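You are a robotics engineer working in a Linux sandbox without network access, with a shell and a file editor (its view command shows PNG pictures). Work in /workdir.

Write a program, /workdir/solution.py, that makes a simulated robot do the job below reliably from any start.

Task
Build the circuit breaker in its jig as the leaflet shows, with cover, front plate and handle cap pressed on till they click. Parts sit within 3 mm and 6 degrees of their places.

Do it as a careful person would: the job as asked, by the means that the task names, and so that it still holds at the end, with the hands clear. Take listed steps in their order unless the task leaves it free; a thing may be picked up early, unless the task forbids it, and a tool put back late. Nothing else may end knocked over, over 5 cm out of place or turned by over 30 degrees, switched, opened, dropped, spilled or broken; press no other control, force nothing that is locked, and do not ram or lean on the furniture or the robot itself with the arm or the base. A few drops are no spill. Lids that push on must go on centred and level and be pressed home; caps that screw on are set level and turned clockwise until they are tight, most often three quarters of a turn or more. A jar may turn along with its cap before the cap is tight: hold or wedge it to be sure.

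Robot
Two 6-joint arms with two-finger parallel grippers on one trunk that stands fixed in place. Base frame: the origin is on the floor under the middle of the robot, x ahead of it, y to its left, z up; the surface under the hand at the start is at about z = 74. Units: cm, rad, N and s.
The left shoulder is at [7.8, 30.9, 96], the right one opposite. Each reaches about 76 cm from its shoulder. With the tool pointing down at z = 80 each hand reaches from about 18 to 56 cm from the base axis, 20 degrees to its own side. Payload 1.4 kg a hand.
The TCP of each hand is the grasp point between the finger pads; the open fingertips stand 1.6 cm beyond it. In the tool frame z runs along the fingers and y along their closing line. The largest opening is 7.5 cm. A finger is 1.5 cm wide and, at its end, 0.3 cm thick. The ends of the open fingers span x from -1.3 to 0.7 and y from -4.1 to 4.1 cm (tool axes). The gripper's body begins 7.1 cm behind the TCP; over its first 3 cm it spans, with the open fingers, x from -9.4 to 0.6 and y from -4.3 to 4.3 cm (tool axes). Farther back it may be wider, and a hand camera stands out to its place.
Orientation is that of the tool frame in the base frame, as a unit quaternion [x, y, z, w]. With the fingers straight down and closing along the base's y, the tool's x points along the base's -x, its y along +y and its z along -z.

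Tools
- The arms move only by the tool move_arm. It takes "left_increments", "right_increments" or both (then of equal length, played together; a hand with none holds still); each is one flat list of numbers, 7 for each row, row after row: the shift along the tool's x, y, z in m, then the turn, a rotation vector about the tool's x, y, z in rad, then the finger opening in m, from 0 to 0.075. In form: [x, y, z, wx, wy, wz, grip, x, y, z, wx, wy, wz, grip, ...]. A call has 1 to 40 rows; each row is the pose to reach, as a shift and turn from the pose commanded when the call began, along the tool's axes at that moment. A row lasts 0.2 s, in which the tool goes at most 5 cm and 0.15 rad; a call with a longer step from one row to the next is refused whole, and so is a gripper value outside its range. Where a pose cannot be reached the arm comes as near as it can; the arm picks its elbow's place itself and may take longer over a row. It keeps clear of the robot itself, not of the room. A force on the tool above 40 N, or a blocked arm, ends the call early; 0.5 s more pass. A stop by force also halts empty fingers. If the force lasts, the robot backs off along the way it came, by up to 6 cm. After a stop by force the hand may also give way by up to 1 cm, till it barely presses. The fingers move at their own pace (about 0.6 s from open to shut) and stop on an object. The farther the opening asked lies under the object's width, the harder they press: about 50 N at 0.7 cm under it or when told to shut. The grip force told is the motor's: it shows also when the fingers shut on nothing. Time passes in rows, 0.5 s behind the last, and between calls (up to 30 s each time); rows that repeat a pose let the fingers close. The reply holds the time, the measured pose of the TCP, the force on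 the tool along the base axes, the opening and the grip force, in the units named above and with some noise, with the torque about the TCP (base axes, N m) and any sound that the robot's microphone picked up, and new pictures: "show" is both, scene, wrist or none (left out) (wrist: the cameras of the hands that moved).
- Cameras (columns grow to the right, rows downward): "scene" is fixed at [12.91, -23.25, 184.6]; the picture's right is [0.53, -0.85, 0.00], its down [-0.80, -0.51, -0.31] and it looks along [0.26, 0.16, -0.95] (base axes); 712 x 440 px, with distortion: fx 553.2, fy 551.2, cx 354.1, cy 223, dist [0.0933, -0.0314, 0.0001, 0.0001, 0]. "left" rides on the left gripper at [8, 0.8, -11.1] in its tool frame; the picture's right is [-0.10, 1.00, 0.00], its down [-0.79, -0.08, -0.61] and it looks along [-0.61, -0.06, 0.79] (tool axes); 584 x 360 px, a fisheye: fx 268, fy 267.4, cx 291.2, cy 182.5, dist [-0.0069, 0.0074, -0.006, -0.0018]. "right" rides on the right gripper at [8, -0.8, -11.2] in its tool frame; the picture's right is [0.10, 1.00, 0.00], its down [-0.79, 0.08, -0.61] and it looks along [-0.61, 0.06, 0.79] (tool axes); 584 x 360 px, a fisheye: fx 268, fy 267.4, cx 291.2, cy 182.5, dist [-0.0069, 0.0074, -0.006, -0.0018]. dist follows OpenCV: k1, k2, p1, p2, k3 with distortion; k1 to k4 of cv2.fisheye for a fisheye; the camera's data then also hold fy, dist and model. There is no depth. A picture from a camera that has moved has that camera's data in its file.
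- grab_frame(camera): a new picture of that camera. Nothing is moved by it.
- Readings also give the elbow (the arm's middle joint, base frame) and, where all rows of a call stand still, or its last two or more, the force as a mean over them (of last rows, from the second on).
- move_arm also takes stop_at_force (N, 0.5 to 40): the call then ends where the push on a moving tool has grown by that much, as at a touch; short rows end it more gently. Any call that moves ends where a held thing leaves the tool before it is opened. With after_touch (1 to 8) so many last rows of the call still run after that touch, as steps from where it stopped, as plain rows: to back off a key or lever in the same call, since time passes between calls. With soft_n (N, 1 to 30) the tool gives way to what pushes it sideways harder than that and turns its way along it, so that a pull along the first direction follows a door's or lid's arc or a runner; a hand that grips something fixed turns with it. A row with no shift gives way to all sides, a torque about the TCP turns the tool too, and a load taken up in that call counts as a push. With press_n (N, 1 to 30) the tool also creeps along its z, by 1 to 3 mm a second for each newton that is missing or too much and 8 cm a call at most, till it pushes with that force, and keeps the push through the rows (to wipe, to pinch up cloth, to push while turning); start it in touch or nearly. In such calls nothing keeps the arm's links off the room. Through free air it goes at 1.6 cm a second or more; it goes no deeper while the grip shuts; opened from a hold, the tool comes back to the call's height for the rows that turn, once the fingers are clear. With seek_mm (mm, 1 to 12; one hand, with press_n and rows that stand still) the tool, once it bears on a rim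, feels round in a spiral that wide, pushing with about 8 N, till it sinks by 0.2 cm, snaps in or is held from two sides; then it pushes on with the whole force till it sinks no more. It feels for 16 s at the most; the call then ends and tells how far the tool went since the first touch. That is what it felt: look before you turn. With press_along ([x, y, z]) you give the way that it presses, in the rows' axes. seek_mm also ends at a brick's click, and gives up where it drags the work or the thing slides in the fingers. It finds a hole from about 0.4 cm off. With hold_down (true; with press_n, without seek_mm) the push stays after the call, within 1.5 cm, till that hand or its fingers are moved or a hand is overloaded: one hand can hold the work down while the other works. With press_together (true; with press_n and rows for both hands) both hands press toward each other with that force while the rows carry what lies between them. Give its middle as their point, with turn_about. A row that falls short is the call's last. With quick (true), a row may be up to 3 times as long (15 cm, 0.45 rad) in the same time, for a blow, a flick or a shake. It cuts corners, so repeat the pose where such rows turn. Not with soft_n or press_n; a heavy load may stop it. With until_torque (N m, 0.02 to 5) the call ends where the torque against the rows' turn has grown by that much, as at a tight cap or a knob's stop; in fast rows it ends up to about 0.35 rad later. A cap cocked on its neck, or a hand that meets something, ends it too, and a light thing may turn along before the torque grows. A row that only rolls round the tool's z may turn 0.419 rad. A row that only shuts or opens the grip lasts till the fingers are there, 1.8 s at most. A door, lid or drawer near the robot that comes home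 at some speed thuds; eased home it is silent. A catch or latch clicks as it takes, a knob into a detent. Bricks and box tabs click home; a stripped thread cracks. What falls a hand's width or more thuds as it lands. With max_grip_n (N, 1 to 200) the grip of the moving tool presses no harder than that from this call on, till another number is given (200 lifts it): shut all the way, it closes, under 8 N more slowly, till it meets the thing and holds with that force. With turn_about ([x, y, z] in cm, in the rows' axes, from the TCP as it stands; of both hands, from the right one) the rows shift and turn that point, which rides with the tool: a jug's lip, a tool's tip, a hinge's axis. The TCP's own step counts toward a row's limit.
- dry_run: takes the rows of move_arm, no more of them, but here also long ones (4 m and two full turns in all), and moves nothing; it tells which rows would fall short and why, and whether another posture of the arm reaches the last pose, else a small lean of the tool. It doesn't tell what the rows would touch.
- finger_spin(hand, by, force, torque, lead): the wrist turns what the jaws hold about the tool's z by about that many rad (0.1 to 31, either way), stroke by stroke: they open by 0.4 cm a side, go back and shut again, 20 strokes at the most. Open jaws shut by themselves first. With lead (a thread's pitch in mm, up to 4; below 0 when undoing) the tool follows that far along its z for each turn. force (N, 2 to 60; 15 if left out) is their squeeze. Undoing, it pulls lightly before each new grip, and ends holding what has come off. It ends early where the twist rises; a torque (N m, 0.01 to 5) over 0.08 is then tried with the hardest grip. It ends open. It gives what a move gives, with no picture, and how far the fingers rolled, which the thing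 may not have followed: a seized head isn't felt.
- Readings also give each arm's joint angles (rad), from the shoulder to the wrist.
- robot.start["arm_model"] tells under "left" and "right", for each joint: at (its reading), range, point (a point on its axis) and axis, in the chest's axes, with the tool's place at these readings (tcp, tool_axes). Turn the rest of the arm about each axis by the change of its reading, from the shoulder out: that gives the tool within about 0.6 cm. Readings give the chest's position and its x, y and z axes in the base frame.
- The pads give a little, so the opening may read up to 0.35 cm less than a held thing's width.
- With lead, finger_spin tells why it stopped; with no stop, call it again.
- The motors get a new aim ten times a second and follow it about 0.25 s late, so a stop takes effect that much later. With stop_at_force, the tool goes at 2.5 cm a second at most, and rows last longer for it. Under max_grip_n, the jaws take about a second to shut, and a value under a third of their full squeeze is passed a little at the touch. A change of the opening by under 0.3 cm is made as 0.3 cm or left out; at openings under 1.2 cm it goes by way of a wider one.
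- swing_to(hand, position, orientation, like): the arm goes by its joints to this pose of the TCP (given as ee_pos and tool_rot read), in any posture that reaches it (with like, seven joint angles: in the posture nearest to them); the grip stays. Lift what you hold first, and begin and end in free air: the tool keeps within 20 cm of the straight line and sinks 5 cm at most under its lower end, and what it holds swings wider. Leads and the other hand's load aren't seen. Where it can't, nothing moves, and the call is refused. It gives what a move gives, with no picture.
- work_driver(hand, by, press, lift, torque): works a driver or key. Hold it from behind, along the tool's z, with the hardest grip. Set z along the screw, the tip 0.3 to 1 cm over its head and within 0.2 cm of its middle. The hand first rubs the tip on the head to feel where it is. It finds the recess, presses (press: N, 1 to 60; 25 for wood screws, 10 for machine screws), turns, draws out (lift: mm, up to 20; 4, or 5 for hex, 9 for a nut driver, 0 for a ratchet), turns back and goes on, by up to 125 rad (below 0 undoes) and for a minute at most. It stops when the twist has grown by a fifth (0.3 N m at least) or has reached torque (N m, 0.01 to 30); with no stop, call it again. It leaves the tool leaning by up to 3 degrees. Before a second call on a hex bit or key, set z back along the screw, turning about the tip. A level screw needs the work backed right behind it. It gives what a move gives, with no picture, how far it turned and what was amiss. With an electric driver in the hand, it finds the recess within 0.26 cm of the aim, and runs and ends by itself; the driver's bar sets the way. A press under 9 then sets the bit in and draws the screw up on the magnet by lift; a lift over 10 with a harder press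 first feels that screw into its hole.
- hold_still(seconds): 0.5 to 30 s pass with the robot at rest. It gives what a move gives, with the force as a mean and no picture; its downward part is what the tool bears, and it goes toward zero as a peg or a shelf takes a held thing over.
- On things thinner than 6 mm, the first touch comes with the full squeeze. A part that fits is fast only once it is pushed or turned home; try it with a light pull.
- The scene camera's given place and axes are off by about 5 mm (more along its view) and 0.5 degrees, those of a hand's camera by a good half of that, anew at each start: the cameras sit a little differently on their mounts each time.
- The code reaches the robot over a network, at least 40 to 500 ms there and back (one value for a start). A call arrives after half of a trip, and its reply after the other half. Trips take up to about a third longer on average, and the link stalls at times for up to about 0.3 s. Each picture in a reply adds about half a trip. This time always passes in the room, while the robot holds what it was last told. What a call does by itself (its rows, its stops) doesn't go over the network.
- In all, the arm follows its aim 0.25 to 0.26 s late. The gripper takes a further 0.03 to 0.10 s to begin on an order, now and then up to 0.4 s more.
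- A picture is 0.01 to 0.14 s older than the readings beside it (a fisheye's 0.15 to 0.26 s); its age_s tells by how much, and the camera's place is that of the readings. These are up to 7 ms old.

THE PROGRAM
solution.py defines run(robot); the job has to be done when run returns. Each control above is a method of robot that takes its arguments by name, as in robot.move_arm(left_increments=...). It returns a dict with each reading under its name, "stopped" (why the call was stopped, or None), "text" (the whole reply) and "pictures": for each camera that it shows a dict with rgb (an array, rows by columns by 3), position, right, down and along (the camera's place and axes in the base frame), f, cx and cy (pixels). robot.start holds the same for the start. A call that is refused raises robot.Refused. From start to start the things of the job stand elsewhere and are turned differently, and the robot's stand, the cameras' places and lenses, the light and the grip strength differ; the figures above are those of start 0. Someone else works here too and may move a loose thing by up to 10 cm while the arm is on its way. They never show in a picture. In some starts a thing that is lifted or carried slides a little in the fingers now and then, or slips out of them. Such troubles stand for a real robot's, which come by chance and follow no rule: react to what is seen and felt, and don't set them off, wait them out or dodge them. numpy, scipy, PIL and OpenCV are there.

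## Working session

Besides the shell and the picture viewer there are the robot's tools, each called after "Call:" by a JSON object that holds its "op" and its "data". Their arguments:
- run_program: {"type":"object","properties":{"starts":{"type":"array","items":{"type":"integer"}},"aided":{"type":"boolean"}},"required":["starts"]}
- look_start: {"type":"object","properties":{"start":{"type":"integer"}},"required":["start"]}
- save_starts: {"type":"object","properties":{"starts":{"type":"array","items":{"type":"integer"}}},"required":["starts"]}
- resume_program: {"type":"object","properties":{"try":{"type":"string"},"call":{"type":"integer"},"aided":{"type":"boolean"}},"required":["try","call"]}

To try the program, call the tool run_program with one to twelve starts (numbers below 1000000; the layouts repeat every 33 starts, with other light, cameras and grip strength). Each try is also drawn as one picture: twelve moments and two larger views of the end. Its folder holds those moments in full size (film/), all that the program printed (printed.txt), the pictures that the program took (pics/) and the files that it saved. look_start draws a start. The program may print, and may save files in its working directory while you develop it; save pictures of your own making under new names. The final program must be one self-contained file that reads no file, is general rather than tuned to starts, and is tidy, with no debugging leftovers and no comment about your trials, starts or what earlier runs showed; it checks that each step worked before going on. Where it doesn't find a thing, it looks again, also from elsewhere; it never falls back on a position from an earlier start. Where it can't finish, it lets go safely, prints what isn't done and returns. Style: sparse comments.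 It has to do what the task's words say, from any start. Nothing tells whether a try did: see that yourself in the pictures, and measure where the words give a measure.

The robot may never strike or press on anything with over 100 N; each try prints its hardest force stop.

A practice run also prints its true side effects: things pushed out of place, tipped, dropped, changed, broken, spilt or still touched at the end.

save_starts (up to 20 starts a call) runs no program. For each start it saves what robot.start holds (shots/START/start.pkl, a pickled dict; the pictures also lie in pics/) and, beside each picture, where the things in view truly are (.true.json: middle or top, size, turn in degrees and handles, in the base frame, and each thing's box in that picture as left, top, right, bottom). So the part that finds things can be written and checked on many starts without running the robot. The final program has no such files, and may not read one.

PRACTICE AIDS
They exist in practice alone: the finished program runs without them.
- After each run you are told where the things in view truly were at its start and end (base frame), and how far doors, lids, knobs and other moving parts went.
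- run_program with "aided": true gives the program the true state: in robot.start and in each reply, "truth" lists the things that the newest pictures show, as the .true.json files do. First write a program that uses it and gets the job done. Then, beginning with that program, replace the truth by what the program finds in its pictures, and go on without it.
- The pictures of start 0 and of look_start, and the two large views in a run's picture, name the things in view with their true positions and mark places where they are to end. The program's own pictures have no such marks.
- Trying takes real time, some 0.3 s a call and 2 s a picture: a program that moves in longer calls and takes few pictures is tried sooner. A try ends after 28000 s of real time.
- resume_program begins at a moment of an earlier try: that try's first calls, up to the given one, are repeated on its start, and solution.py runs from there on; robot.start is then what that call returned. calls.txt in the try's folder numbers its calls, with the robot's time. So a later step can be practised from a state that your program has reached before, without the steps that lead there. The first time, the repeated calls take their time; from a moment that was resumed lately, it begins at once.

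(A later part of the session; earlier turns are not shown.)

```bash
cd /workdir && cat src/f_arm.py src/g_relief.py src/h_world.py
```

```text
# ---------------------------------------------------------------- an arm

SLIDING = np.array([4, 11, 6, 5.5, 5, 5.5]) / 1000  # how far a moving joint trails its command
STICKING = np.array([8, 17, 14, 11, 9, 9]) / 1000
LEADING = np.array([-6, 8, 2, -5, -6, -3.5]) / 1000  # what makes up for that in a downward stroke
STIFFNESS = np.array([80, 80, 80, 10, 10, 10])  # N m a rad
OPEN = 7.5


class Arm:
    """One arm. Its errors: joint offsets (6), sag (4), place of its base (6) and of its camera (6)."""

    def __init__(self, robot, side):
        self.robot, self.side, self.chain = robot, side, Chain(robot.start, side)
        self.errors, self.lag, self.lead, self.grip, self.held = np.zeros(22), np.zeros(6), LEADING, OPEN, None
        self.note(robot.start)
        self.told_mount = self.mount = inv(self.reading) @ View(robot.start['pictures'][side]).told

    def note(self, reply):
        self.reading = pose(reply[self.side + '_ee_pos'], Rotation.from_quat(reply[self.side + '_tool_rot']).as_matrix())
        self.q, self.opening = self.chain.inverse(self.reading), reply[self.side + '_opening']
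        self.force = np.array(reply[self.side + '_wrist_force'])

    def stand(self, errors):
        return pose(self.chain.base) @ twist(errors[10:16]) @ pose(-self.chain.base)

    def true(self, q, errors=None, loads=None):
        errors = self.errors if errors is None else errors
        loads = self.chain.loads(q) if loads is None else loads
        return self.stand(errors) @ self.chain.forward(q + errors[:6] + loads * np.r_[0, errors[6:10], 0])

    def aim(self, t):
        """The joint readings at which the tool truly is at t."""
        q = bent = self.chain.inverse(inv(self.stand(self.errors)) @ t) - self.errors[:6]
        for _ in range(2):
            q = bent - self.chain.loads(q) * np.r_[0, self.errors[6:10], 0]
        return q

    def room(self, t):
        return self.chain.room(self.aim(t))

    @property
    def tool(self):
        return self.true(self.q)

    @property
    def eye(self):
        return twist(self.errors[16:]) @ self.mount

    def picture(self):
        view = View(self.robot.grab_frame(camera=self.side)['pictures'][self.side])
        view.arm, view.opening, view.held = self, self.opening, self.held
        view.q = self.chain.inverse(view.told @ inv(self.told_mount))
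        self.locate(view)
        return view

    def locate(self, view):
        view.tool = self.true(view.q)
        view.place = view.tool @ self.eye

    def play(self, path, grip=None, lead=None):
        """Runs through these joint readings, one a row, leading each joint by so much, else by its friction."""
        self.grip, heard = self.grip if grip is None else float(np.clip(grip, 0, OPEN)), ''
        for part in np.array_split(path, (len(path) + 39) // 40):
            before, origin, rows = self.q, inv(self.chain.forward(self.q + self.lag)), []
            lag, last = self.lag, self.q
            for q in part:
                moving = np.abs(q - last) > 0.0015
                lag, last = np.where(moving, np.sign(q - last) * SLIDING, lag), np.where(moving, q, last)
                command = self.chain.within(q + (lag if lead is None else lead))
                step = untwist(origin @ self.chain.forward(command))
                rows += [*step[:3] / 100, *step[3:], self.grip / 100]
            reply = self.robot.move_arm(**{self.side + '_increments': [float(v) for v in rows]})
            self.note(reply)
            self.lag, heard = command - self.q, heard + reply['text']
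            if lead is None:
                slid = (np.abs(self.q - before) > 0.012) & (lag * (self.q - before) > 0)
                self.lag, self.lead = np.where(slid, lag, np.clip(self.lag, -STICKING, STICKING)), LEADING
            if reply['stopped'] or 'out of reach' in reply['text']:
                self.lag, self.lead = np.zeros(6), LEADING
                break
        if self.held and self.opening < self.held.width / 2:
            kind, self.held = self.held.kind, None
            raise Trouble('the %s slipped out of the fingers' % kind.name, self.tool[:3, 3])
        return heard

    def timed(self, path, speed):
        """Rows along a finely given path, easing in and out; speed in cm a row."""
        t = self.chain.forward(path)
        steps = untwist(inv(t[:-1]) @ t[1:])
        length = np.maximum(np.linalg.norm(steps[:, :3], axis=1), np.linalg.norm(steps[:, 3:], axis=1) * 30)
        along = np.r_[0, np.cumsum(length + 1e-9)]
        count = int(along[-1] / speed) + 1
        pace = np.r_[0.3, 0.65, np.ones(count - 1), 0.65, 0.3] if count > 1 else np.ones(1)
        marks = np.cumsum(pace) / pace.sum() * along[-1]
        return np.stack([np.interp(marks, along, joint) for joint in path.T], 1)

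    def line(self, a, b):
        shift, swing = b[:3, 3] - a[:3, 3], rotvec(b[:3, :3] @ a[:3, :3].T)
        shares = np.linspace(0, 1, int(norm(shift) + 20 * norm(swing)) + 2)
        return self.aim(np.array([pose(a[:3, 3] + s * shift, rot(s * swing) @ a[:3, :3]) for s in shares]))

    def slide(self, t, speed=2.0):
        self.play(self.timed(self.line(self.tool, t), speed))

    def aside(self, t):
        """Joint readings a little off a pose, from which each joint comes to it from the same side every time."""
        outward = (t[:3, 3] - self.chain.base) * (1, 1, 0)
        return self.aim(shifted(t, 0.5 * EZ - outward / norm(outward))) + (0.025, 0, 0, 0, 0.025, 0.025)

    def descent(self, t, length):
        return self.aim(np.array([shifted(t, EZ * h) for h in np.r_[np.linspace(length, 0, int(length / 0.4) + 2), 0]]))

    def stroke(self, t, length):
        """Comes down to a pose from that far above it, always in the same way."""
        top, down = shifted(t, EZ * length), self.descent(t, length)
        up, aside = self.line(self.tool, shifted(self.tool, EZ * max(top[2, 3] - self.tool[2, 3], 0))), self.aside(top)
        way = self.timed(np.vstack([up, np.linspace(up[-1], aside, 20)]), 1.8)
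        return self.play(np.vstack([way, aside, (aside + down[0]) / 2, down[0], down]), lead=self.lead)

    def rehearse(self, t):
        """A stroke in free air shows how far the joints have to be led hereabouts."""
        self.stroke(t, 1.5)
        self.lead = self.lead + np.clip(self.chain.within(self.aim(t)) - self.q, -0.03, 0.03)

    def lower(self, t, length):
        return self.play(self.descent(t, length)[1:], lead=self.lead)

    def press(self, point, force):
        """Pushes straight down at a point by loading each joint's spring with its share of the force."""
        q = self.q + self.errors[:6]
        pivots = np.vstack([self.chain.base, self.chain.joints(q)])[[0, 1, 2, 3, 4, 4]]
        torque = (self.chain.axes(q) * np.cross(apply(inv(self.stand(self.errors)), point) - pivots, -EZ * force)).sum(1) / 100
        shares = np.minimum(np.linspace(0.15, 1.3, 12), 1)
        heard = self.play(self.q + np.outer(shares, torque / STIFFNESS), lead=self.lead)
        say('   pressed', self.force, [l for l in heard.split('\n') if ':' not in l or 'sound' in l or 'click' in l or 'stop' in l])
        return heard + self.relax()

    def relax(self):
        neutral = self.lead - LEADING
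        return self.play(self.q + np.linspace(self.lag - neutral, 0, int(np.abs(self.lag).max() / 0.05) + 2)[1:], lead=neutral)

        return self.play(np.tile(self.q, (2, 1)), opening, self.lag)


# ---------------------------------------------------------------- free room

def lattice(x0, x1, y0, y1, z0, z1, step):
    ticks = [np.linspace(a, b, int((b - a) / step + 0.9) + 1) for a, b in ((x0, x1), (y0, y1), (z0, z1))]
    points = np.array(list(itertools.product(*ticks)))
    return points[((points == (x0, y0, z0)) | (points == (x1, y1, z1))).any(1)]


FINGER_POINTS = np.array([(x, y, z) for z in np.r_[1.63:-1.5:-0.3, -2:-6.2:-0.7] for near, far, inner, outer in [finger_at(z)]
                          for x in np.linspace(far, near, int((near - far) / 0.3) + 2) for y in (inner, outer)])
HAND_POINTS = np.vstack([lattice(-9.4, 0.8, -4.6, 4.6, -10, -7, 1.6), lattice(6.3, 9.7, -2.4, 2.4, -13.5, -10, 1.6),
                         lattice(0.8, 6.3, -1, 1, -12, -10.5, 1.6), lattice(-8.5, 0, -4.5, 4.5, -26, -12, 2.5)])
BEAM = box('black', 0, 16.3, -43, 43, 0, 87)[1]


def finger_points(opening):
    half = FINGER_POINTS + np.multiply.outer(opening, EY / 2)[..., None, :]
    return np.concatenate([half, half * (1, -1, 1)], -2)


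class Relief:
    """The height of whatever stands over each spot of the table, each thing widened by its margin."""

    CELL, CORNER, SIZE = 0.1, np.array([0.0, -90.0]), (1100, 1800)

    def __init__(self, things):
        self.fine = np.full(self.SIZE, TABLE, np.float32)
        solids = [(BEAM, 0)] + [(apply(place, v), margin) for shape, place, margin in things for v in shape.solids]
        for v, margin in sorted(solids, key=lambda s: s[0][:, 2].max()):
            hull = cv2.convexHull(((v[:, :2] - self.CORNER)[:, ::-1] * 16 / self.CELL).astype(np.int32))
            cv2.fillConvexPoly(self.fine, hull, float(v[:, 2].max()), shift=4)
            if margin >= self.CELL:
                cv2.polylines(self.fine, [hull], True, float(v[:, 2].max()), int(2 * margin / self.CELL), shift=4)
        self.wide = cv2.dilate(self.fine, np.ones((21, 21), np.uint8))

    def over(self, points, heights):
        cells = np.rint((points[..., :2] - self.CORNER) / self.CELL).astype(int)
        row, column = np.clip(cells[..., 0], 0, self.SIZE[0] - 1), np.clip(cells[..., 1], 0, self.SIZE[1] - 1)
        return (points[..., 2] - heights[row, column]).min(-1)

    def gap(self, tools, opening):
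        """How far the hand could sink from each of these poses."""
        return np.minimum(self.over(apply(tools, finger_points(opening)), self.fine),
                          self.over(apply(tools, HAND_POINTS), self.wide) - 0.6)

    def air(self, arm, tools):
        """The same, with a wide berth and with what the hand holds."""
        points = [HAND_POINTS, finger_points(max(arm.opening, arm.grip))[::5]]
        if arm.held:
            points.append(apply(arm.held.place, arm.held.kind.shape.marks[::4]))
        return self.over(apply(tools, np.vstack(points)), self.wide)

    def headroom(self, arm, tool):
        """How far over a pose a stroke has to begin."""
        return max(0.5 - self.air(arm, np.array([tool, arm.true(arm.aside(tool))])).min(), 1.5)


def route(arm, goal, relief):
    """A path of joint readings to a pose: up, across and down; drawn in on the way where need be."""
    start, chain = arm.tool, arm.chain
    for least, drawn_in, rise in itertools.product((-0.1, -9), (False, True), (0, 1.5, 3, 5, 7, 10, 13, 17)):
        level = max(start[2, 3], goal[2, 3]) + rise
        for low in (True, False):
            tops = [shifted(t, EZ * (rise if low else level - t[2, 3])) for t in (start, goal)]
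            stops = [arm.aim(t) for t in tops]
            if drawn_in:
                stops[1:1] = [chain.inverse(shifted(turn(EZ, np.degrees(q[0])) @ shifted(DOWN, (28, 0, 0)),
                                                    (*chain.base[:2], 100))) for q in stops]
            across = np.vstack([np.linspace(a, b, int(np.abs(a - b).max() * 40) + 2) for a, b in zip(stops, stops[1:])])
            if chain.room(across).min() > least and relief.air(arm, arm.true(chain.within(across))).min() > 1.5:
                return chain.within(np.vstack([arm.line(start, tops[0]), across, arm.line(tops[1], goal)]))
    raise Trouble('no free way for the %s hand' % arm.side)


# ---------------------------------------------------------------- what stands where

ERRORS = np.r_[[0.05] * 6, [0.02] * 4, [1] * 3, [0.01] * 3, [0.04] * 3, [0.003] * 3]
STANDING = (0.3, 0.3, 0.12, 0.006, 0.006, 0.08)


@functools.lru_cache(40)
def hand(opening, paint='finger'):
    return Shape(finger_solids(opening, paint) + PALM)


class Thing:
    """A thing on the table, or one whose place is given in a host (the jig or the rack); sure: of its way round."""

    def __init__(self, kind, local, host=None, sure=False):
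        self.kind, self.local, self.host, self.sure = kind, local, host, sure or kind.twins is None

    @property
    def place(self):
        return self.host.place @ self.local if self.host else self.local

    @property
    def middle(self):
        return apply(self.place, self.kind.shape.centre)


class Sighting:
    """A thing's place as one picture gives it, with the weight that this has for the calibration."""

    def __init__(self, view, thing, fit):
        self.arm, self.q, self.thing, self.back = view.arm, view.q, thing, inv(fit.place) @ view.place
        blur = np.linalg.inv(fit.info + np.diag([1, 1, 1, 25, 25, 25]))
        self.pull = blur @ fit.pull
        tool = adjoint(inv(fit.place) @ view.tool) * np.r_[[0.05] * 3, [0.002] * 3]
        size = thing.kind.shape.radius
        depth = np.r_[self.back[:3, 3] * 0.03 / size, 0, 0, 0]
        own = np.diag(np.r_[[0.02] * 3, [0.03 / size] * 3] ** 2)
        self.white = np.linalg.cholesky(np.linalg.inv(blur + tool @ tool.T + np.outer(depth, depth) + own)).T


def nudged(places, step):
    moved = shifted(places, (step[0], step[1], 0))
    moved[..., :3, :3] = rot(EZ * step[2]) @ places[..., :3, :3]
    return moved


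class World:
    """The things on the table and the errors of the arms, both worked out from the hands' pictures."""

    def __init__(self, robot):
        self.arms = [Arm(robot, 'left'), Arm(robot, 'right')]
        self.things, self.sightings = [], []

    def all(self, kind):
        return [t for t in self.things if t.kind is kind]

    @property
    def jig(self):
        return self.all(JIG)[0]

    def nearest_arms(self, point):
        return sorted(self.arms, key=lambda arm: norm(point - arm.chain.base))

    def loose(self):
        return [t for t in self.things if t.kind in ORDER and not t.host]

    def scene(self, view, skip=()):
        shapes = [(t.kind.shape, t.place) for t in self.things if t not in skip]
        shapes += [(t.kind.shape, view.tool @ t.place) for t in [view.held] if t and t not in skip]
        return shapes + [(hand(round(view.opening, 1)), view.tool)]

    def relief(self, skip=()):
        return Relief([(STAND if t.kind is LEAFLET else t.kind.shape, t.place, 0.1 if t.kind is JIG or t.host else 0.3)
                       for t in self.things if t not in skip])

    def fit(self, view, thing, spread=STANDING, reaches=(4, 3, 2, 2), guess=None):
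        shapes = [(thing.kind.shape, thing.place)] + self.scene(view, [thing])
        return Fit(view, shapes, 0, spread, reaches, guess=guess)

    def solve(self, rounds=2):
        things = list({id(s.thing): s.thing for s in self.sightings}.values())
        size = 44 + 3 * len(things)
        stiff = np.r_[1 / ERRORS ** 2, 1 / ERRORS ** 2, np.full(size - 44, 0.01)]
        for _ in range(rounds):
            a, b = np.diag(stiff), -stiff * np.r_[self.arms[0].errors, self.arms[1].errors, np.zeros(size - 44)]
            for first, arm in zip((0, 22), self.arms):
                mine = [s for s in self.sightings if s.arm is arm]
                if not mine:
                    continue
                q, back, pull, white, places = map(np.array, zip(*[(s.q, s.back, s.pull, s.white, s.thing.place) for s in mine]))
                loads, columns = arm.chain.loads(q), 44 + 3 * np.array([things.index(s.thing) for s in mine])

                def misses(errors, at):
                    eyes = arm.true(q, errors, loads) @ twist(errors[16:]) @ arm.mount
                    return np.einsum('nij,nj->ni', white, untwist(back @ inv(eyes) @ at) - pull)

                miss, slope = misses(arm.errors, places), np.zeros((len(mine), 6, size))
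                for i, step in enumerate(np.eye(22) * 1e-5):
                    slope[:, :, first + i] = (misses(arm.errors + step, places) - miss) * 1e5
                for i, step in enumerate(np.eye(3) * 1e-5):
                    slope[np.arange(len(mine)), :, columns + i] = (misses(arm.errors, nudged(places, step)) - miss) * 1e5
                weight = (1 + (miss ** 2).sum(1) / 12) ** -0.5
                slope, miss = (slope * weight[:, None, None]).reshape(-1, size), (miss * weight[:, None]).ravel()
                a, b = a + slope.T @ slope, b - slope.T @ miss
            step = np.linalg.solve(a, b)
            for first, arm in zip((0, 22), self.arms):
                arm.errors = arm.errors + step[first:first + 22]
            for thing, move in zip(things, step[44:].reshape(-1, 3)):
                thing.local = nudged(thing.local, move)

    # ------------------------------------------------------------ moving about

    def travel(self, arm, goal, grip=None, speed=4.0):
        for other in self.arms:
            if other is not arm:
                self.park(other)
        self.drive(arm, goal, grip, speed)

    def drive(self, arm, goal, grip=None, speed=4.0):
        for _ in range(3):
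            rows = arm.timed(route(arm, goal, self.relief()), speed)
            arm.play(np.vstack([rows, rows[-1:]]), grip)
            if norm(arm.tool[:3, 3] - goal[:3, 3]) < 1.5:
                return
        raise Trouble('the %s hand does not get where it should' % arm.side, goal[:3, 3])

    def park(self, arm):
        outward = 60 * np.sign(arm.chain.base[1])
        if abs(np.degrees(arm.q[0]) - outward) > 10:
            self.drive(arm, shifted(turn(EZ, outward) @ shifted(DOWN, (30, 0, 0)), (*arm.chain.base[:2], 98)))

    def viewpoint(self, arm, target, far, roll=0, lean=0, bearing=0):
        """A pose from which the hand's camera has a clear sight of the target."""
        relief, (x, y, _) = self.relief(), target - arm.chain.base
        for back, more in itertools.product((0, 5, 10), (0, 10, -10, 20, -20, 30, 40)):
            t = turn(EZ, np.degrees(np.arctan2(y, x)) + bearing) @ turn(EY, -lean - more) @ DOWN @ turn(EZ, roll)
            t = shifted(t, target - apply(t, arm.mount[:3, 3] + (far + back) * np.array([-0.31, 0, 0.95])))
            if arm.room(t) > 0.1 and relief.air(arm, t) > 2.5:
                return t

    def look(self, arm, target, far, roll=0, lean=0, bearing=0):
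        goal = self.viewpoint(arm, np.array(target, float), far, roll, lean, bearing)
        if goal is None:
            return []
        self.travel(arm, goal)
        return [arm.picture()]
```

```bash
cd /workdir && cat src/i_find.py src/j_plan.py
```

```text
# ---------------------------------------------------------------- finding things

SURVEY = {'right': [(30, -48), (54, -46), (58, -20), (31, -18)], 'left': [(31, 10), (58, 10), (54, 36), (30, 36)]}


def grounded(view, shape, t, rest=np.eye(4)):
    """The place on the table, on the same line of sight."""
    eye, middle = view.place[:3, 3], apply(t, shape.centre)
    level = turn(EZ, heading(t @ inv(rest))) @ rest
    height = TABLE + apply(rest, shape.centre)[2]
    return shifted(level, eye + (middle - eye) * (height - eye[2]) / (middle[2] - eye[2]) - apply(level, shape.centre))


def find_mount(arm, views):
    """Corrects the camera's place on the hand from the outline of the fingers."""
    shifts = []
    for view in views:
        view.place = arm.told_mount
        fit = Fit(view, [(hand(round(view.opening, 1), 'black'), np.eye(4))], 0, np.r_[[0.3] * 3, [0.006] * 3],
                  (10, 8, 6, 4, 3, 2), pose(view.place[:3, 3]))
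        shifts.append(untwist(fit.place))
    arm.mount = inv(twist(np.median(shifts, 0))) @ arm.told_mount


def sight_jig(world, view, near, reach):
    view.arm.locate(view)
    hidden = world.scene(view, world.things)
    near = grounded(view, JIG.shape, search(view, JIG.shape, [near], reach, hidden)[0][1])
    near = search(view, JIG.shape, [shifted(near, EZ * z) @ turn(EZ, a) for a in (-8, 0, 8) for z in (-2, 0, 2)], 2, hidden)[0][1]
    fit = Fit(view, [(JIG.shape, near)] + hidden, 0, (2, 2, 2, 0.08, 0.08, 0.08), (8, 6, 4, 3, 2, 2))
    if fit.score > 0.6 and fit.seen > 300:
        if not world.all(JIG):
            world.things.append(Thing(JIG, grounded(view, JIG.shape, fit.place)))
        world.sightings.append(Sighting(view, world.jig, fit))
        world.solve(6)
        return True


def find_jig(world, views):
    found = []
    for view in views:
        view.arm.locate(view)
        for x, y in itertools.product((38, 54), (-28, -12, 4)):
            score, t = search(view, JIG.shape, [pose((x, y, TABLE))], 10, world.scene(view))[0]
            found.append((score, view, grounded(view, JIG.shape, t)))
    return any(sight_jig(world, view, t, 3) for _, view, t in sorted(found, key=lambda f: -f[0])[:4])


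def survey(world):
    """Pictures of the whole table, and of the jig from several sides to learn the errors of the arms."""
    views = []
    for arm in world.arms[::-1]:
        mine = [v for x, y in SURVEY[arm.side] for v in world.look(arm, (x, y, TABLE), 31)]
        find_mount(arm, mine)
        if not world.all(JIG) and not find_jig(world, mine):
            mine += [v for y in (-30, -10, 10) for v in world.look(arm, (46, y, TABLE), 36, 30)]
            if not find_jig(world, mine):
                raise Trouble('the jig is not to be seen')
        jig = world.jig
        for far, roll, lean in ((28, 0, 0), (24, 80, 0), (22, 0, 20), (24, -80, 0)):
            for view in world.look(arm, jig.middle, far, roll, lean):
                sight_jig(world, view, jig.place, 7)
                mine.append(view)
        views += mine
    return views


CELL = 0.25
GROUND = np.stack(np.meshgrid(np.arange(16, 90, CELL), np.arange(-76, 60, CELL), [TABLE], indexing='ij'), -1)[:, :, 0]


def clutter(world, views, height):
    """For each spot of the table, the share of the views in which something unknown shows there in place of the mat."""
    mat, other, points = np.zeros(GROUND.shape[:2]), np.zeros(GROUND.shape[:2]), GROUND + (0, 0, height)
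    for view in views:
        view.arm.locate(view)
        eye, (h, w) = view.place[:3, 3], view.rgb.shape[:2]
        coarse = np.stack(np.meshgrid(np.arange(0, w, 3), np.arange(0, h, 3)), -1)
        known = (cast(world.scene(view), eye, view.rays(coarse))[3] >= 0).reshape(coarse.shape[:2])
        known = cv2.dilate(known.astype(np.uint8), np.ones((3, 3), np.uint8))
        uv, far = view.pixels(points).reshape(*mat.shape, 2), np.linalg.norm(points - eye, axis=2)
        weight = (view.inside(uv) & (far < 52) & (view.sample(uv / 3, known) == 0)) * (30 / far) ** 4
        r, g, b = np.moveaxis(view.sample(uv) + 6, -1, 0)
        green = (g > 1.28 * r) & (g > 1.08 * b) & (g < 1.6 * b) & (g > 45)
        mat, other = mat + weight * green, other + weight * ~green
    return (other / (mat + other + 0.02)).astype(np.float32), (mat / (mat + other + 0.02)).astype(np.float32)


def find_leaflet(world, views):
    other, mat = clutter(world, views, 0.3)
    u, v = np.meshgrid(np.arange(-52, 53) * CELL, np.arange(-100, 101) * CELL, indexing='ij')
    found = []
    for angle in np.radians(np.arange(-24, 25, 1.0)):
        x, y = u * np.cos(angle) + v * np.sin(angle), np.abs(v * np.cos(angle) - u * np.sin(angle))
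        mask = (np.abs(x) < 2) * (y < 21) * np.sign(x) + (x > 0) * (x < 2) * (np.abs(y - 21.3) < 2) * np.sign(21.3 - y) * 3
        match = cv2.matchTemplate(other - mat, mask.astype(np.float32), cv2.TM_CCORR) / np.abs(mask).sum()
        i, j = np.unravel_index(match.argmax(), match.shape)
        found.append((match[i, j], pose(GROUND[i + 52, j + 100], rot(EZ * angle))))
    score, place = max(found, key=lambda f: f[0])
    if score > 0.45:
        world.things.append(Thing(LEAFLET, place))


def blobs(world, views):
    """Spots on the mat where something stands that is not known yet."""
    other, mat = clutter(world, views, 0.5)
    table = np.zeros(mat.shape, np.uint8)
    plain = cv2.erode((mat > 0.7).astype(np.uint8), np.ones((5, 5), np.uint8))
    if plain.any():
        cv2.fillConvexPoly(table, cv2.convexHull(cv2.findNonZero(plain)), 1)
    inland = cv2.distanceTransform(table, cv2.DIST_L2, 3) * CELL
    other = np.maximum(other * (inland > 1), 0.8 * clutter(world, views, 4)[0] * (inland > 4))
    for leaflet in world.all(LEAFLET):
        x, y, _ = np.moveaxis(apply(inv(leaflet.place), GROUND), -1, 0)
        other *= (x < -0.7) | (np.abs(y) > 23)
    smooth, wide, spots = cv2.GaussianBlur(other, (0, 0), 3), cv2.GaussianBlur(other, (0, 0), 8), []
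    smooth += wide
    while len(spots) < 60 and smooth.max() > 0.45:
        i, j = np.unravel_index(smooth.argmax(), smooth.shape)
        spots.append(GROUND[i, j])
        cv2.circle(smooth, (int(j), int(i)), int(12 + 30 * max(wide[i, j] - 0.6, 0)), 0, -1)
    return spots


def clearest(world, views, point, radius, skip=()):
    probes = point + np.array([(0, 0, 0), (1, 0, 0), (-1, 0, 0), (0, 1, 0), (0, -1, 0)]) * radius * 0.7
    ranks = []
    for view in views:
        eye = view.place[:3, 3]
        far = np.linalg.norm(probes - eye, axis=1)
        clear = view.inside(view.pixels(probes)) & (far < 56)
        if clear.any():
            clear &= cast(world.scene(view, skip), eye, (probes - eye) / far[:, None])[0] > far - 0.5
        ranks.append(clear.mean() ** 2 * 20 / far[0] * (clear.mean() > 0.5))
    return [views[i] for i in np.argsort(ranks)[::-1] if ranks[i] > 0]


def shows(view, paint, point, radius):
    steps = np.linspace(-radius, radius, 41) * view.focal[0] / norm(point - view.place[:3, 3])
    seen = hues(view.sample(view.pixels(point) + np.stack(np.meshgrid(steps, steps), -1)))
    return (np.minimum(misfit(seen, paint, 0), misfit(seen, paint, 1)) < 0.8).mean() * 4 * radius ** 2 > 0.5


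def judge(world, thing, views, reach=0.7, skip=()):
    """How well the views agree with a thing, by colours and by edges, and each view's fit."""
    shape, scores, fits = thing.kind.shape, [], []
    for view in views:
        hidden = world.scene(view, [thing, *skip])
        likeness, guess = search(view, shape, [thing.place], reach, hidden)[0]
        fit = Fit(view, [(shape, thing.place)] + hidden, 0, (0.6, 0.6, 0.15, 0.008, 0.008, 0.15), (4, 3, 2, 2), guess=guess)
        scores.append(likeness + fit.score)
        fits.append(fit)
    return np.mean(scores), fits


def recognise(world, views, kind, spot, reach, rests, skip=()):
    """The best reading of what stands at a spot as a thing of this kind: (score, thing, sightings)."""
    shape, best, tried = kind.shape, (0, None, []), []
    views = clearest(world, views, spot + EZ * 1.5, shape.radius, skip)[:3]
    if not any(shows(view, kind.marker, spot + EZ * 1.5, shape.radius + reach / 2) for view in views):
        return best
    for view, rest in itertools.product(views[:2], rests):
        poses = [turn(EZ, a) @ rest for a in range(0, 360, 15)]
        poses = [shifted(t, spot - apply(t, shape.centre) * (1, 1, 0)) for t in poses]
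        found = search(view, shape, poses, reach, world.scene(view, skip))
        for likeness, t in found[:6]:
            t = grounded(view, shape, t, rest)
            if likeness > max(found[0][0] - 0.2, best[0] - 1.25, 0.1) and not any(alike(kind, t, u, 1.2, 0.4) for u in tried):
                tried.append(t)
                thing = Thing(kind, t)
                thing.local = grounded(view, shape, judge(world, thing, [view], 0.3, skip)[1][0].place, rest)
                score, fits = judge(world, thing, views, 1.0, skip)
                if score > best[0]:
                    best = score, thing, [Sighting(v, thing, f) for v, f in zip(views, fits) if f.score > 0.5]
        if not tried and rest is rests[-1]:
            break
    return best


def alike(kind, a, b, length, angle):
    steps = untwist(inv(a) @ b @ np.array(kind.turns))
    return ((np.linalg.norm(steps[:, :3], axis=1) < length) & (np.linalg.norm(steps[:, 3:], axis=1) < angle)).any()


def observe(world, view, things, farthest=36):
    """Adds what the view tells about these things to the calibration."""
    view.arm.locate(view)
    for thing in things:
        if norm(thing.middle - view.place[:3, 3]) < farthest and view.inside(view.pixels(thing.middle))[0]:
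            fit = world.fit(view, thing)
            if fit.score > 0.6 and fit.seen > 12:
                world.sightings.append(Sighting(view, thing, fit))


def overlap(a, b):
    def foot(t):
        return cv2.convexHull(apply(t.place, t.kind.shape.points)[:, :2].astype(np.float32))

    return cv2.intersectConvexConvex(foot(a), foot(b))[0] > 0.25 * min(cv2.contourArea(foot(t)) for t in (a, b))


def missing(world):
    held = [arm.held.kind for arm in world.arms if arm.held]
    return [k for k in [RACK] + ORDER if len(world.all(k)) + held.count(k) < k.count]


def detect(world, views, fallen=False):
    """Finds the things that are still missing in these views."""
    for least in (1.2, 1.0, 0.85):
        kinds = [k for k in missing(world) if k is not BARRIER or fallen]
        if not kinds:
            return
        found = []
        for spot, kind in itertools.product(blobs(world, views), kinds):
            rests = kind.rests if fallen or kind is CAP else kind.rests[:1]
            found.append(recognise(world, views, FULL_RACK if kind is RACK else kind, spot, 1.5 + kind.shape.radius * 0.4, rests))
        for score, thing, sightings in sorted(found, key=lambda f: -f[0]):
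            if thing and thing.kind is FULL_RACK:
                thing.kind = RACK
            if score > least and thing.kind in missing(world) and not any(
                    overlap(thing, t) for t in world.things if t.kind is not LEAFLET):
                world.things.append(thing)
                world.sightings += sightings
                if thing.kind is RACK:
                    slots = turn(EZ, 180 * (abs(heading(thing.place)) > 90))
                    world.things += [Thing(BARRIER, slots @ seat, thing) for seat in RACK.seats]
        world.solve(3)


def take_stock(world):
    views = survey(world)
    find_leaflet(world, views)
    detect(world, views)
    for _ in range(2):
        world.sightings = [s for s in world.sightings if s.thing.kind is JIG]
        for view in views:
            observe(world, view, [t for t in world.things if t.kind not in (JIG, LEAFLET) and not t.host])
        world.solve(3)
    return views


# ---------------------------------------------------------------- planning a move

PAD = np.array([(x, 0, z) for z in np.arange(1.58, -0.8, -0.1) for x in np.arange(0.55, finger_at(z)[1], -0.1)])
LEANS = [*range(-180, 180, 10), -45, -35, 35, 45]
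SPREADS = (0.3, 0.9, 1.5, 2.2)
BENCH = pose((50, 0, TABLE + 20))
DICE = np.random.default_rng(0)


class Grasps:
    """The ways to hold a kind of part: the tool's poses in the part's frame. Askew, they only serve to fetch it nearer."""

    def __init__(self, kind, askew=0):
        found, self.kind = [], kind
        for n, (axes, reluctance, *bounds) in enumerate(kind.holds):
            lo, hi = np.reshape(bounds, (3, 2)).T
            for axis, lean, flip in itertools.product(map('xy'.index, axes), LEANS, (0, 180)):
                tool = turn(EZ, 90 * (1 - axis)) @ turn(EY, lean) @ DOWN @ turn(EZ, flip)
                ticks = [np.linspace(a, b, 2 * int((b - a) / 1.2) + 3) for a, b in zip(lo, hi)]
                ticks[axis], ticks[2] = [(lo[axis] + hi[axis]) / 2], np.arange(hi[2] - 0.1, lo[2], -0.2)
                tips = np.array(list(itertools.product(*ticks)))
                tools = shifted(np.tile(tool, (len(tips), 1, 1)), tips - 1.63 * tool[:3, 2])
                pads = apply(tools, PAD)
                on = ((pads > lo) & (pads < hi)).all(2)
                area = on.sum(1) * 0.01 + 1e-9
                middle = (pads * on[..., None]).sum(1) * 0.01 / area[:, None]
                cost = reluctance + 1.2 / area + 0.3 * np.linalg.norm((middle - kind.balance)[:, :2], axis=1)
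                width, across = (hi - lo)[[axis, 1 - axis]]
                span = width + min(across, 3) * abs(np.sin(np.radians(askew)))
                for i in np.flatnonzero((area > 0.7) & (on[:, -len(PAD) // 8:].mean(1) < 0.2)):
                    slant = pose(middle[i]) @ turn(EZ, askew) @ pose(-middle[i])
                    found.append((slant @ tools[i], width, span, cost[i] + abs(askew) / 10, hash((n, axis, lean, flip))))
        self.poses, self.width, self.span, self.cost, self.family = map(np.array, zip(*found))

    @functools.lru_cache(None)
    def spread(self, rest):
        """How much wider than the part the fingers may open round it as it lies; 0 where they don't fit."""
        place = BENCH @ self.kind.rests[rest]
        relief, tools, spread = Relief([(self.kind.shape, place, 0)]), place @ self.poses, np.zeros(len(self.cost))
        i = np.flatnonzero((tools[:, 2, 2] < -0.3) & (np.abs(tools[:, 2, 1]) < 0.1))
        for more in SPREADS:
            i = i[relief.gap(tools[i], np.minimum(self.span[i] + more + 0.2, OPEN)) > 0.2]
            spread[i] = more * (more > SPREADS[0])
        return spread

    def fitting(self, place, relief, i):
        """For the grasps i of a part that lies there: the cost of how tight it is, and the opening to come with."""
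        tools, own = place @ self.poses[i], self.spread(rest_of(self.kind, place))[i]
        spread, left = np.zeros(len(i)), np.flatnonzero(own > 0)
        for more in SPREADS:
            left = left[(own[left] >= more) & (relief.gap(tools[left], np.minimum(self.span[i[left]] + more, OPEN)) > 0.2)]
            spread[left] = more
        return np.where(spread > 0.5, 0.5 / np.maximum(spread, 0.5) ** 2, np.inf), np.minimum(self.span[i] + spread, OPEN)

    def leaders(self, cost, each=1):
        """The cheapest grasps of each family."""
        order = np.argsort(cost)[:np.isfinite(cost).sum()]
        return np.array([i for f in np.unique(self.family[order]) for i in order[self.family[order] == f][:each]], int)


grasps_of = functools.lru_cache(None)(Grasps)


def rest_of(kind, place):
    return int(np.argmax([rest[2, :3] @ place[2, :3] for rest in kind.rests]))


def strain(arm, tools, rise, fussy=1.0):
    """What it costs to work at these poses and up to that far over them."""
    room = np.minimum(arm.room(tools), arm.room(shifted(tools, EZ * rise)))
    lean = tilt(tools @ DOWN)
    return np.where(room > 0.03, fussy * ((lean / 45) ** 2 + (lean / 60) ** 6) + 0.03 / np.maximum(room, 0.03), np.inf)


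class Plan:
    """One move of a part with one hand: to its seat (goal in the jig, with a drop) or to a spot on the table."""

    def __init__(self, cost, thing, arm=None, grasps=None, i=0, opening=0, goal=None, drop=None):
        self.cost, self.thing, self.arm, self.opening, self.goal, self.drop = cost, thing, arm, opening, goal, drop
        if grasps:
            self.grasp, self.width, self.span = grasps.poses[i], grasps.width[i], grasps.span[i]


def cheapest(plans):
    return min(plans, key=lambda plan: plan.cost)


def seatings(world, kind, seat):
    """For each arm and each way round: (arm, goal, cost of each grasp, how far each must let the part drop)."""
    grasps, relief, found = grasps_of(kind), world.relief(), []
    for goal, arm in itertools.product(seat @ np.array(kind.turns), world.arms):
        tools = world.jig.place @ goal @ grasps.poses
        cost, drop = np.full((2, len(tools)), np.inf)
        i = np.flatnonzero(grasps.spread(0) > 0)
        cost[i] = grasps.cost[i] + strain(arm, tools[i], kind.gates[0, 0] + 3, 2)
        i = i[np.isfinite(cost[i])]
        drop[i] = np.maximum(0.15 - relief.gap(tools[i], grasps.width[i] + 0.5), 0)
        found.append((arm, goal, np.where(drop <= kind.drop, cost + drop, np.inf), drop))
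    return found


def takings(world, thing, grasps, relief):
    """The cost of each grasp for each arm where the thing lies, and the openings."""
    i = np.flatnonzero(grasps.spread(rest_of(thing.kind, thing.place)) > 0)
    cost, opening = np.full((2, len(grasps.cost)), np.inf), np.zeros(len(grasps.cost))
    cost[:, i] = [strain(arm, thing.place @ grasps.poses[i], 2.5) for arm in world.arms]
    i = np.flatnonzero(np.isfinite(cost).any(0))
    tight, opening[i] = grasps.fitting(thing.place, relief, i)
    cost[:, i] += tight
    return dict(zip(world.arms, cost)), opening


def direct(world, thing, seated):
    grasps, plans = grasps_of(thing.kind), []
    taken, opening = takings(world, thing, grasps, world.relief([thing]))
    for arm, goal, cost, drop in seated:
        i = np.argmin(cost + taken[arm])
        plans.append(Plan(cost[i] + taken[arm][i], thing, arm, grasps, i, opening[i], goal, drop[i]))
    return cheapest(plans)


def free_spots(kind, relief):
    clear = cv2.distanceTransform((relief.fine[::5, ::5] <= TABLE).astype(np.uint8), cv2.DIST_L2, 3) / 2
    x, y = np.indices(clear.shape) / 2 + Relief.CORNER[:, None, None]
    merit = np.minimum(clear - norm(np.ptp(kind.shape.points, axis=0)[:2]) / 2, 4) - np.hypot(x - 40, y / 2) / 50
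    merit[(x < 25) | (x > 56) | (np.abs(y) > 45)], spots = -9, []
    while len(spots) < 16 and merit.max() > 0.6:
        i = np.unravel_index(merit.argmax(), merit.shape)
        spots.append(np.array([x[i], y[i], TABLE]))
        merit[np.hypot(x - x[i], y - y[i]) < 8] = -9
    return spots


def relay(world, thing, seated=(), rest=0, askew=0, skip=()):
    """The best move to a free spot on the table; with seated, the first of the two that bring the part to its seat."""
    kind, relief = thing.kind, world.relief([thing, *skip])
    grasps, lying = grasps_of(kind, askew), kind.rests[rest]
    taken, opening = takings(world, thing, grasps, relief)
    over = np.cross(lying[:3, :3] @ thing.place[2, :3], EZ)  # a part that is turned over is left to fall the last bit
    tipped = pose(r=rot(over * 0.25)) @ lying
    tipped = shifted(tipped, -EZ * apply(tipped, kind.shape.points)[:, 2].min())
    spots = np.array([shifted(turn(EZ, a), spot) @ pose(-apply(lying, kind.shape.centre) * (1, 1, 0))
                      for spot in free_spots(kind, relief) for a in range(0, 360, 15)]).reshape(-1, 4, 4)

    def legs(ways, options, posture, each):
        found = [(arm, ways.leaders(np.where(ways.spread(rest) > 0, cost, np.inf), each), cost) for arm, cost in options]
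        return [(arm, ways, posture, i, cost[i] + strain(arm, spots[:, None] @ posture @ ways.poses[i], 2.5))
                for arm, i, cost in found if len(i)]

    def checked(found, k):
        results = []
        for arm, ways, posture, i, cost in found:
            few = np.argsort(cost[k])[:8]
            total = cost[k, few] + ways.fitting(spots[k] @ posture, relief, i[few])[0]
            results.append((total.min(), arm, i[few[total.argmin()]]))
        return min(results, key=lambda r: r[0])

    best = Plan(np.inf, thing)
    first = len(spots) and legs(grasps, [(arm, cost + grasps.cost) for arm, cost in taken.items()], tipped, 2)
    second = first and legs(grasps_of(kind), [(arm, cost) for arm, _, cost, _ in seated], lying, 1)
    if not first or seated and not second:
        return best
    far = np.linalg.norm(spots[:, :3, 3] - thing.place[:3, 3], axis=1)
    extra = 1 + (far / 100 if seated else DICE.random(len(spots)) + 9 * (far < 8))
    bound = extra + 0.5 * np.min([leg[-1].min(1) for leg in first], 0) + np.min([leg[-1].min(1) for leg in second] or [0], 0)
    for k in np.argsort(bound)[:60]:
        if bound[k] < best.cost:
            cost, arm, i = checked(first, k)
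            total = extra[k] + 0.5 * cost + (checked(second, k)[0] if seated else 0)
            if total < best.cost:
                best = Plan(total, thing, arm, grasps, i, opening[i], spots[k] @ tipped)
    return best


def detour(world, thing, seated):
    """A move to a spot from where the part can be brought to its seat in two more; else one that rights it a little."""
    kind, best = thing.kind, Plan(np.inf, thing)
    rests = [k for k in np.argsort([-rest[2, 2] for rest in kind.rests]) if kind.rests[k][2, 2] > thing.place[2, 2] - 0.1]
    for rest in rests:
        for _ in range(6):
            plan = relay(world, thing, rest=rest)
            if np.isinf(plan.cost):
                break
            plan.cost += min(relay(world, Thing(kind, plan.goal), seated, skip=[thing]).cost, 20)
            best = cheapest([best, plan])
            if best.cost < 6:
                return best
    return best


def plan_move(world, things, seat):
    """The next move that brings one of these parts nearer to the seat."""
    seated = seatings(world, things[0].kind, seat)
    if not np.isfinite([cost for _, _, cost, _ in seated]).any():
        raise Trouble('its place cannot be reached')
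    best = cheapest(direct(world, thing, seated) for thing in things)
    for askew, enough in ((0, 3.2), (15, 7), (-15, 7), (30, 12), (-30, 12)):
        if best.cost > enough:
            best = cheapest([best] + [relay(world, thing, seated, 0, askew) for thing in things])
    for thing in things:
        if best.cost > 7:
            best = cheapest([best, detour(world, thing, seated)])
        others = [t for t in world.loose() if t is not thing and norm(t.middle - thing.middle) < 20]
        for other in sorted(others, key=lambda t: norm(t.middle - thing.middle)):
            if np.isinf(best.cost) and any(np.isfinite(relay(world, thing, seated, 0, a, [other]).cost) for a in (0, 15, -15)):
                best = relay(world, other, rest=rest_of(other.kind, other.place))
    if np.isinf(best.cost):
        raise Trouble('it cannot be taken hold of where it lies')
    return best
```

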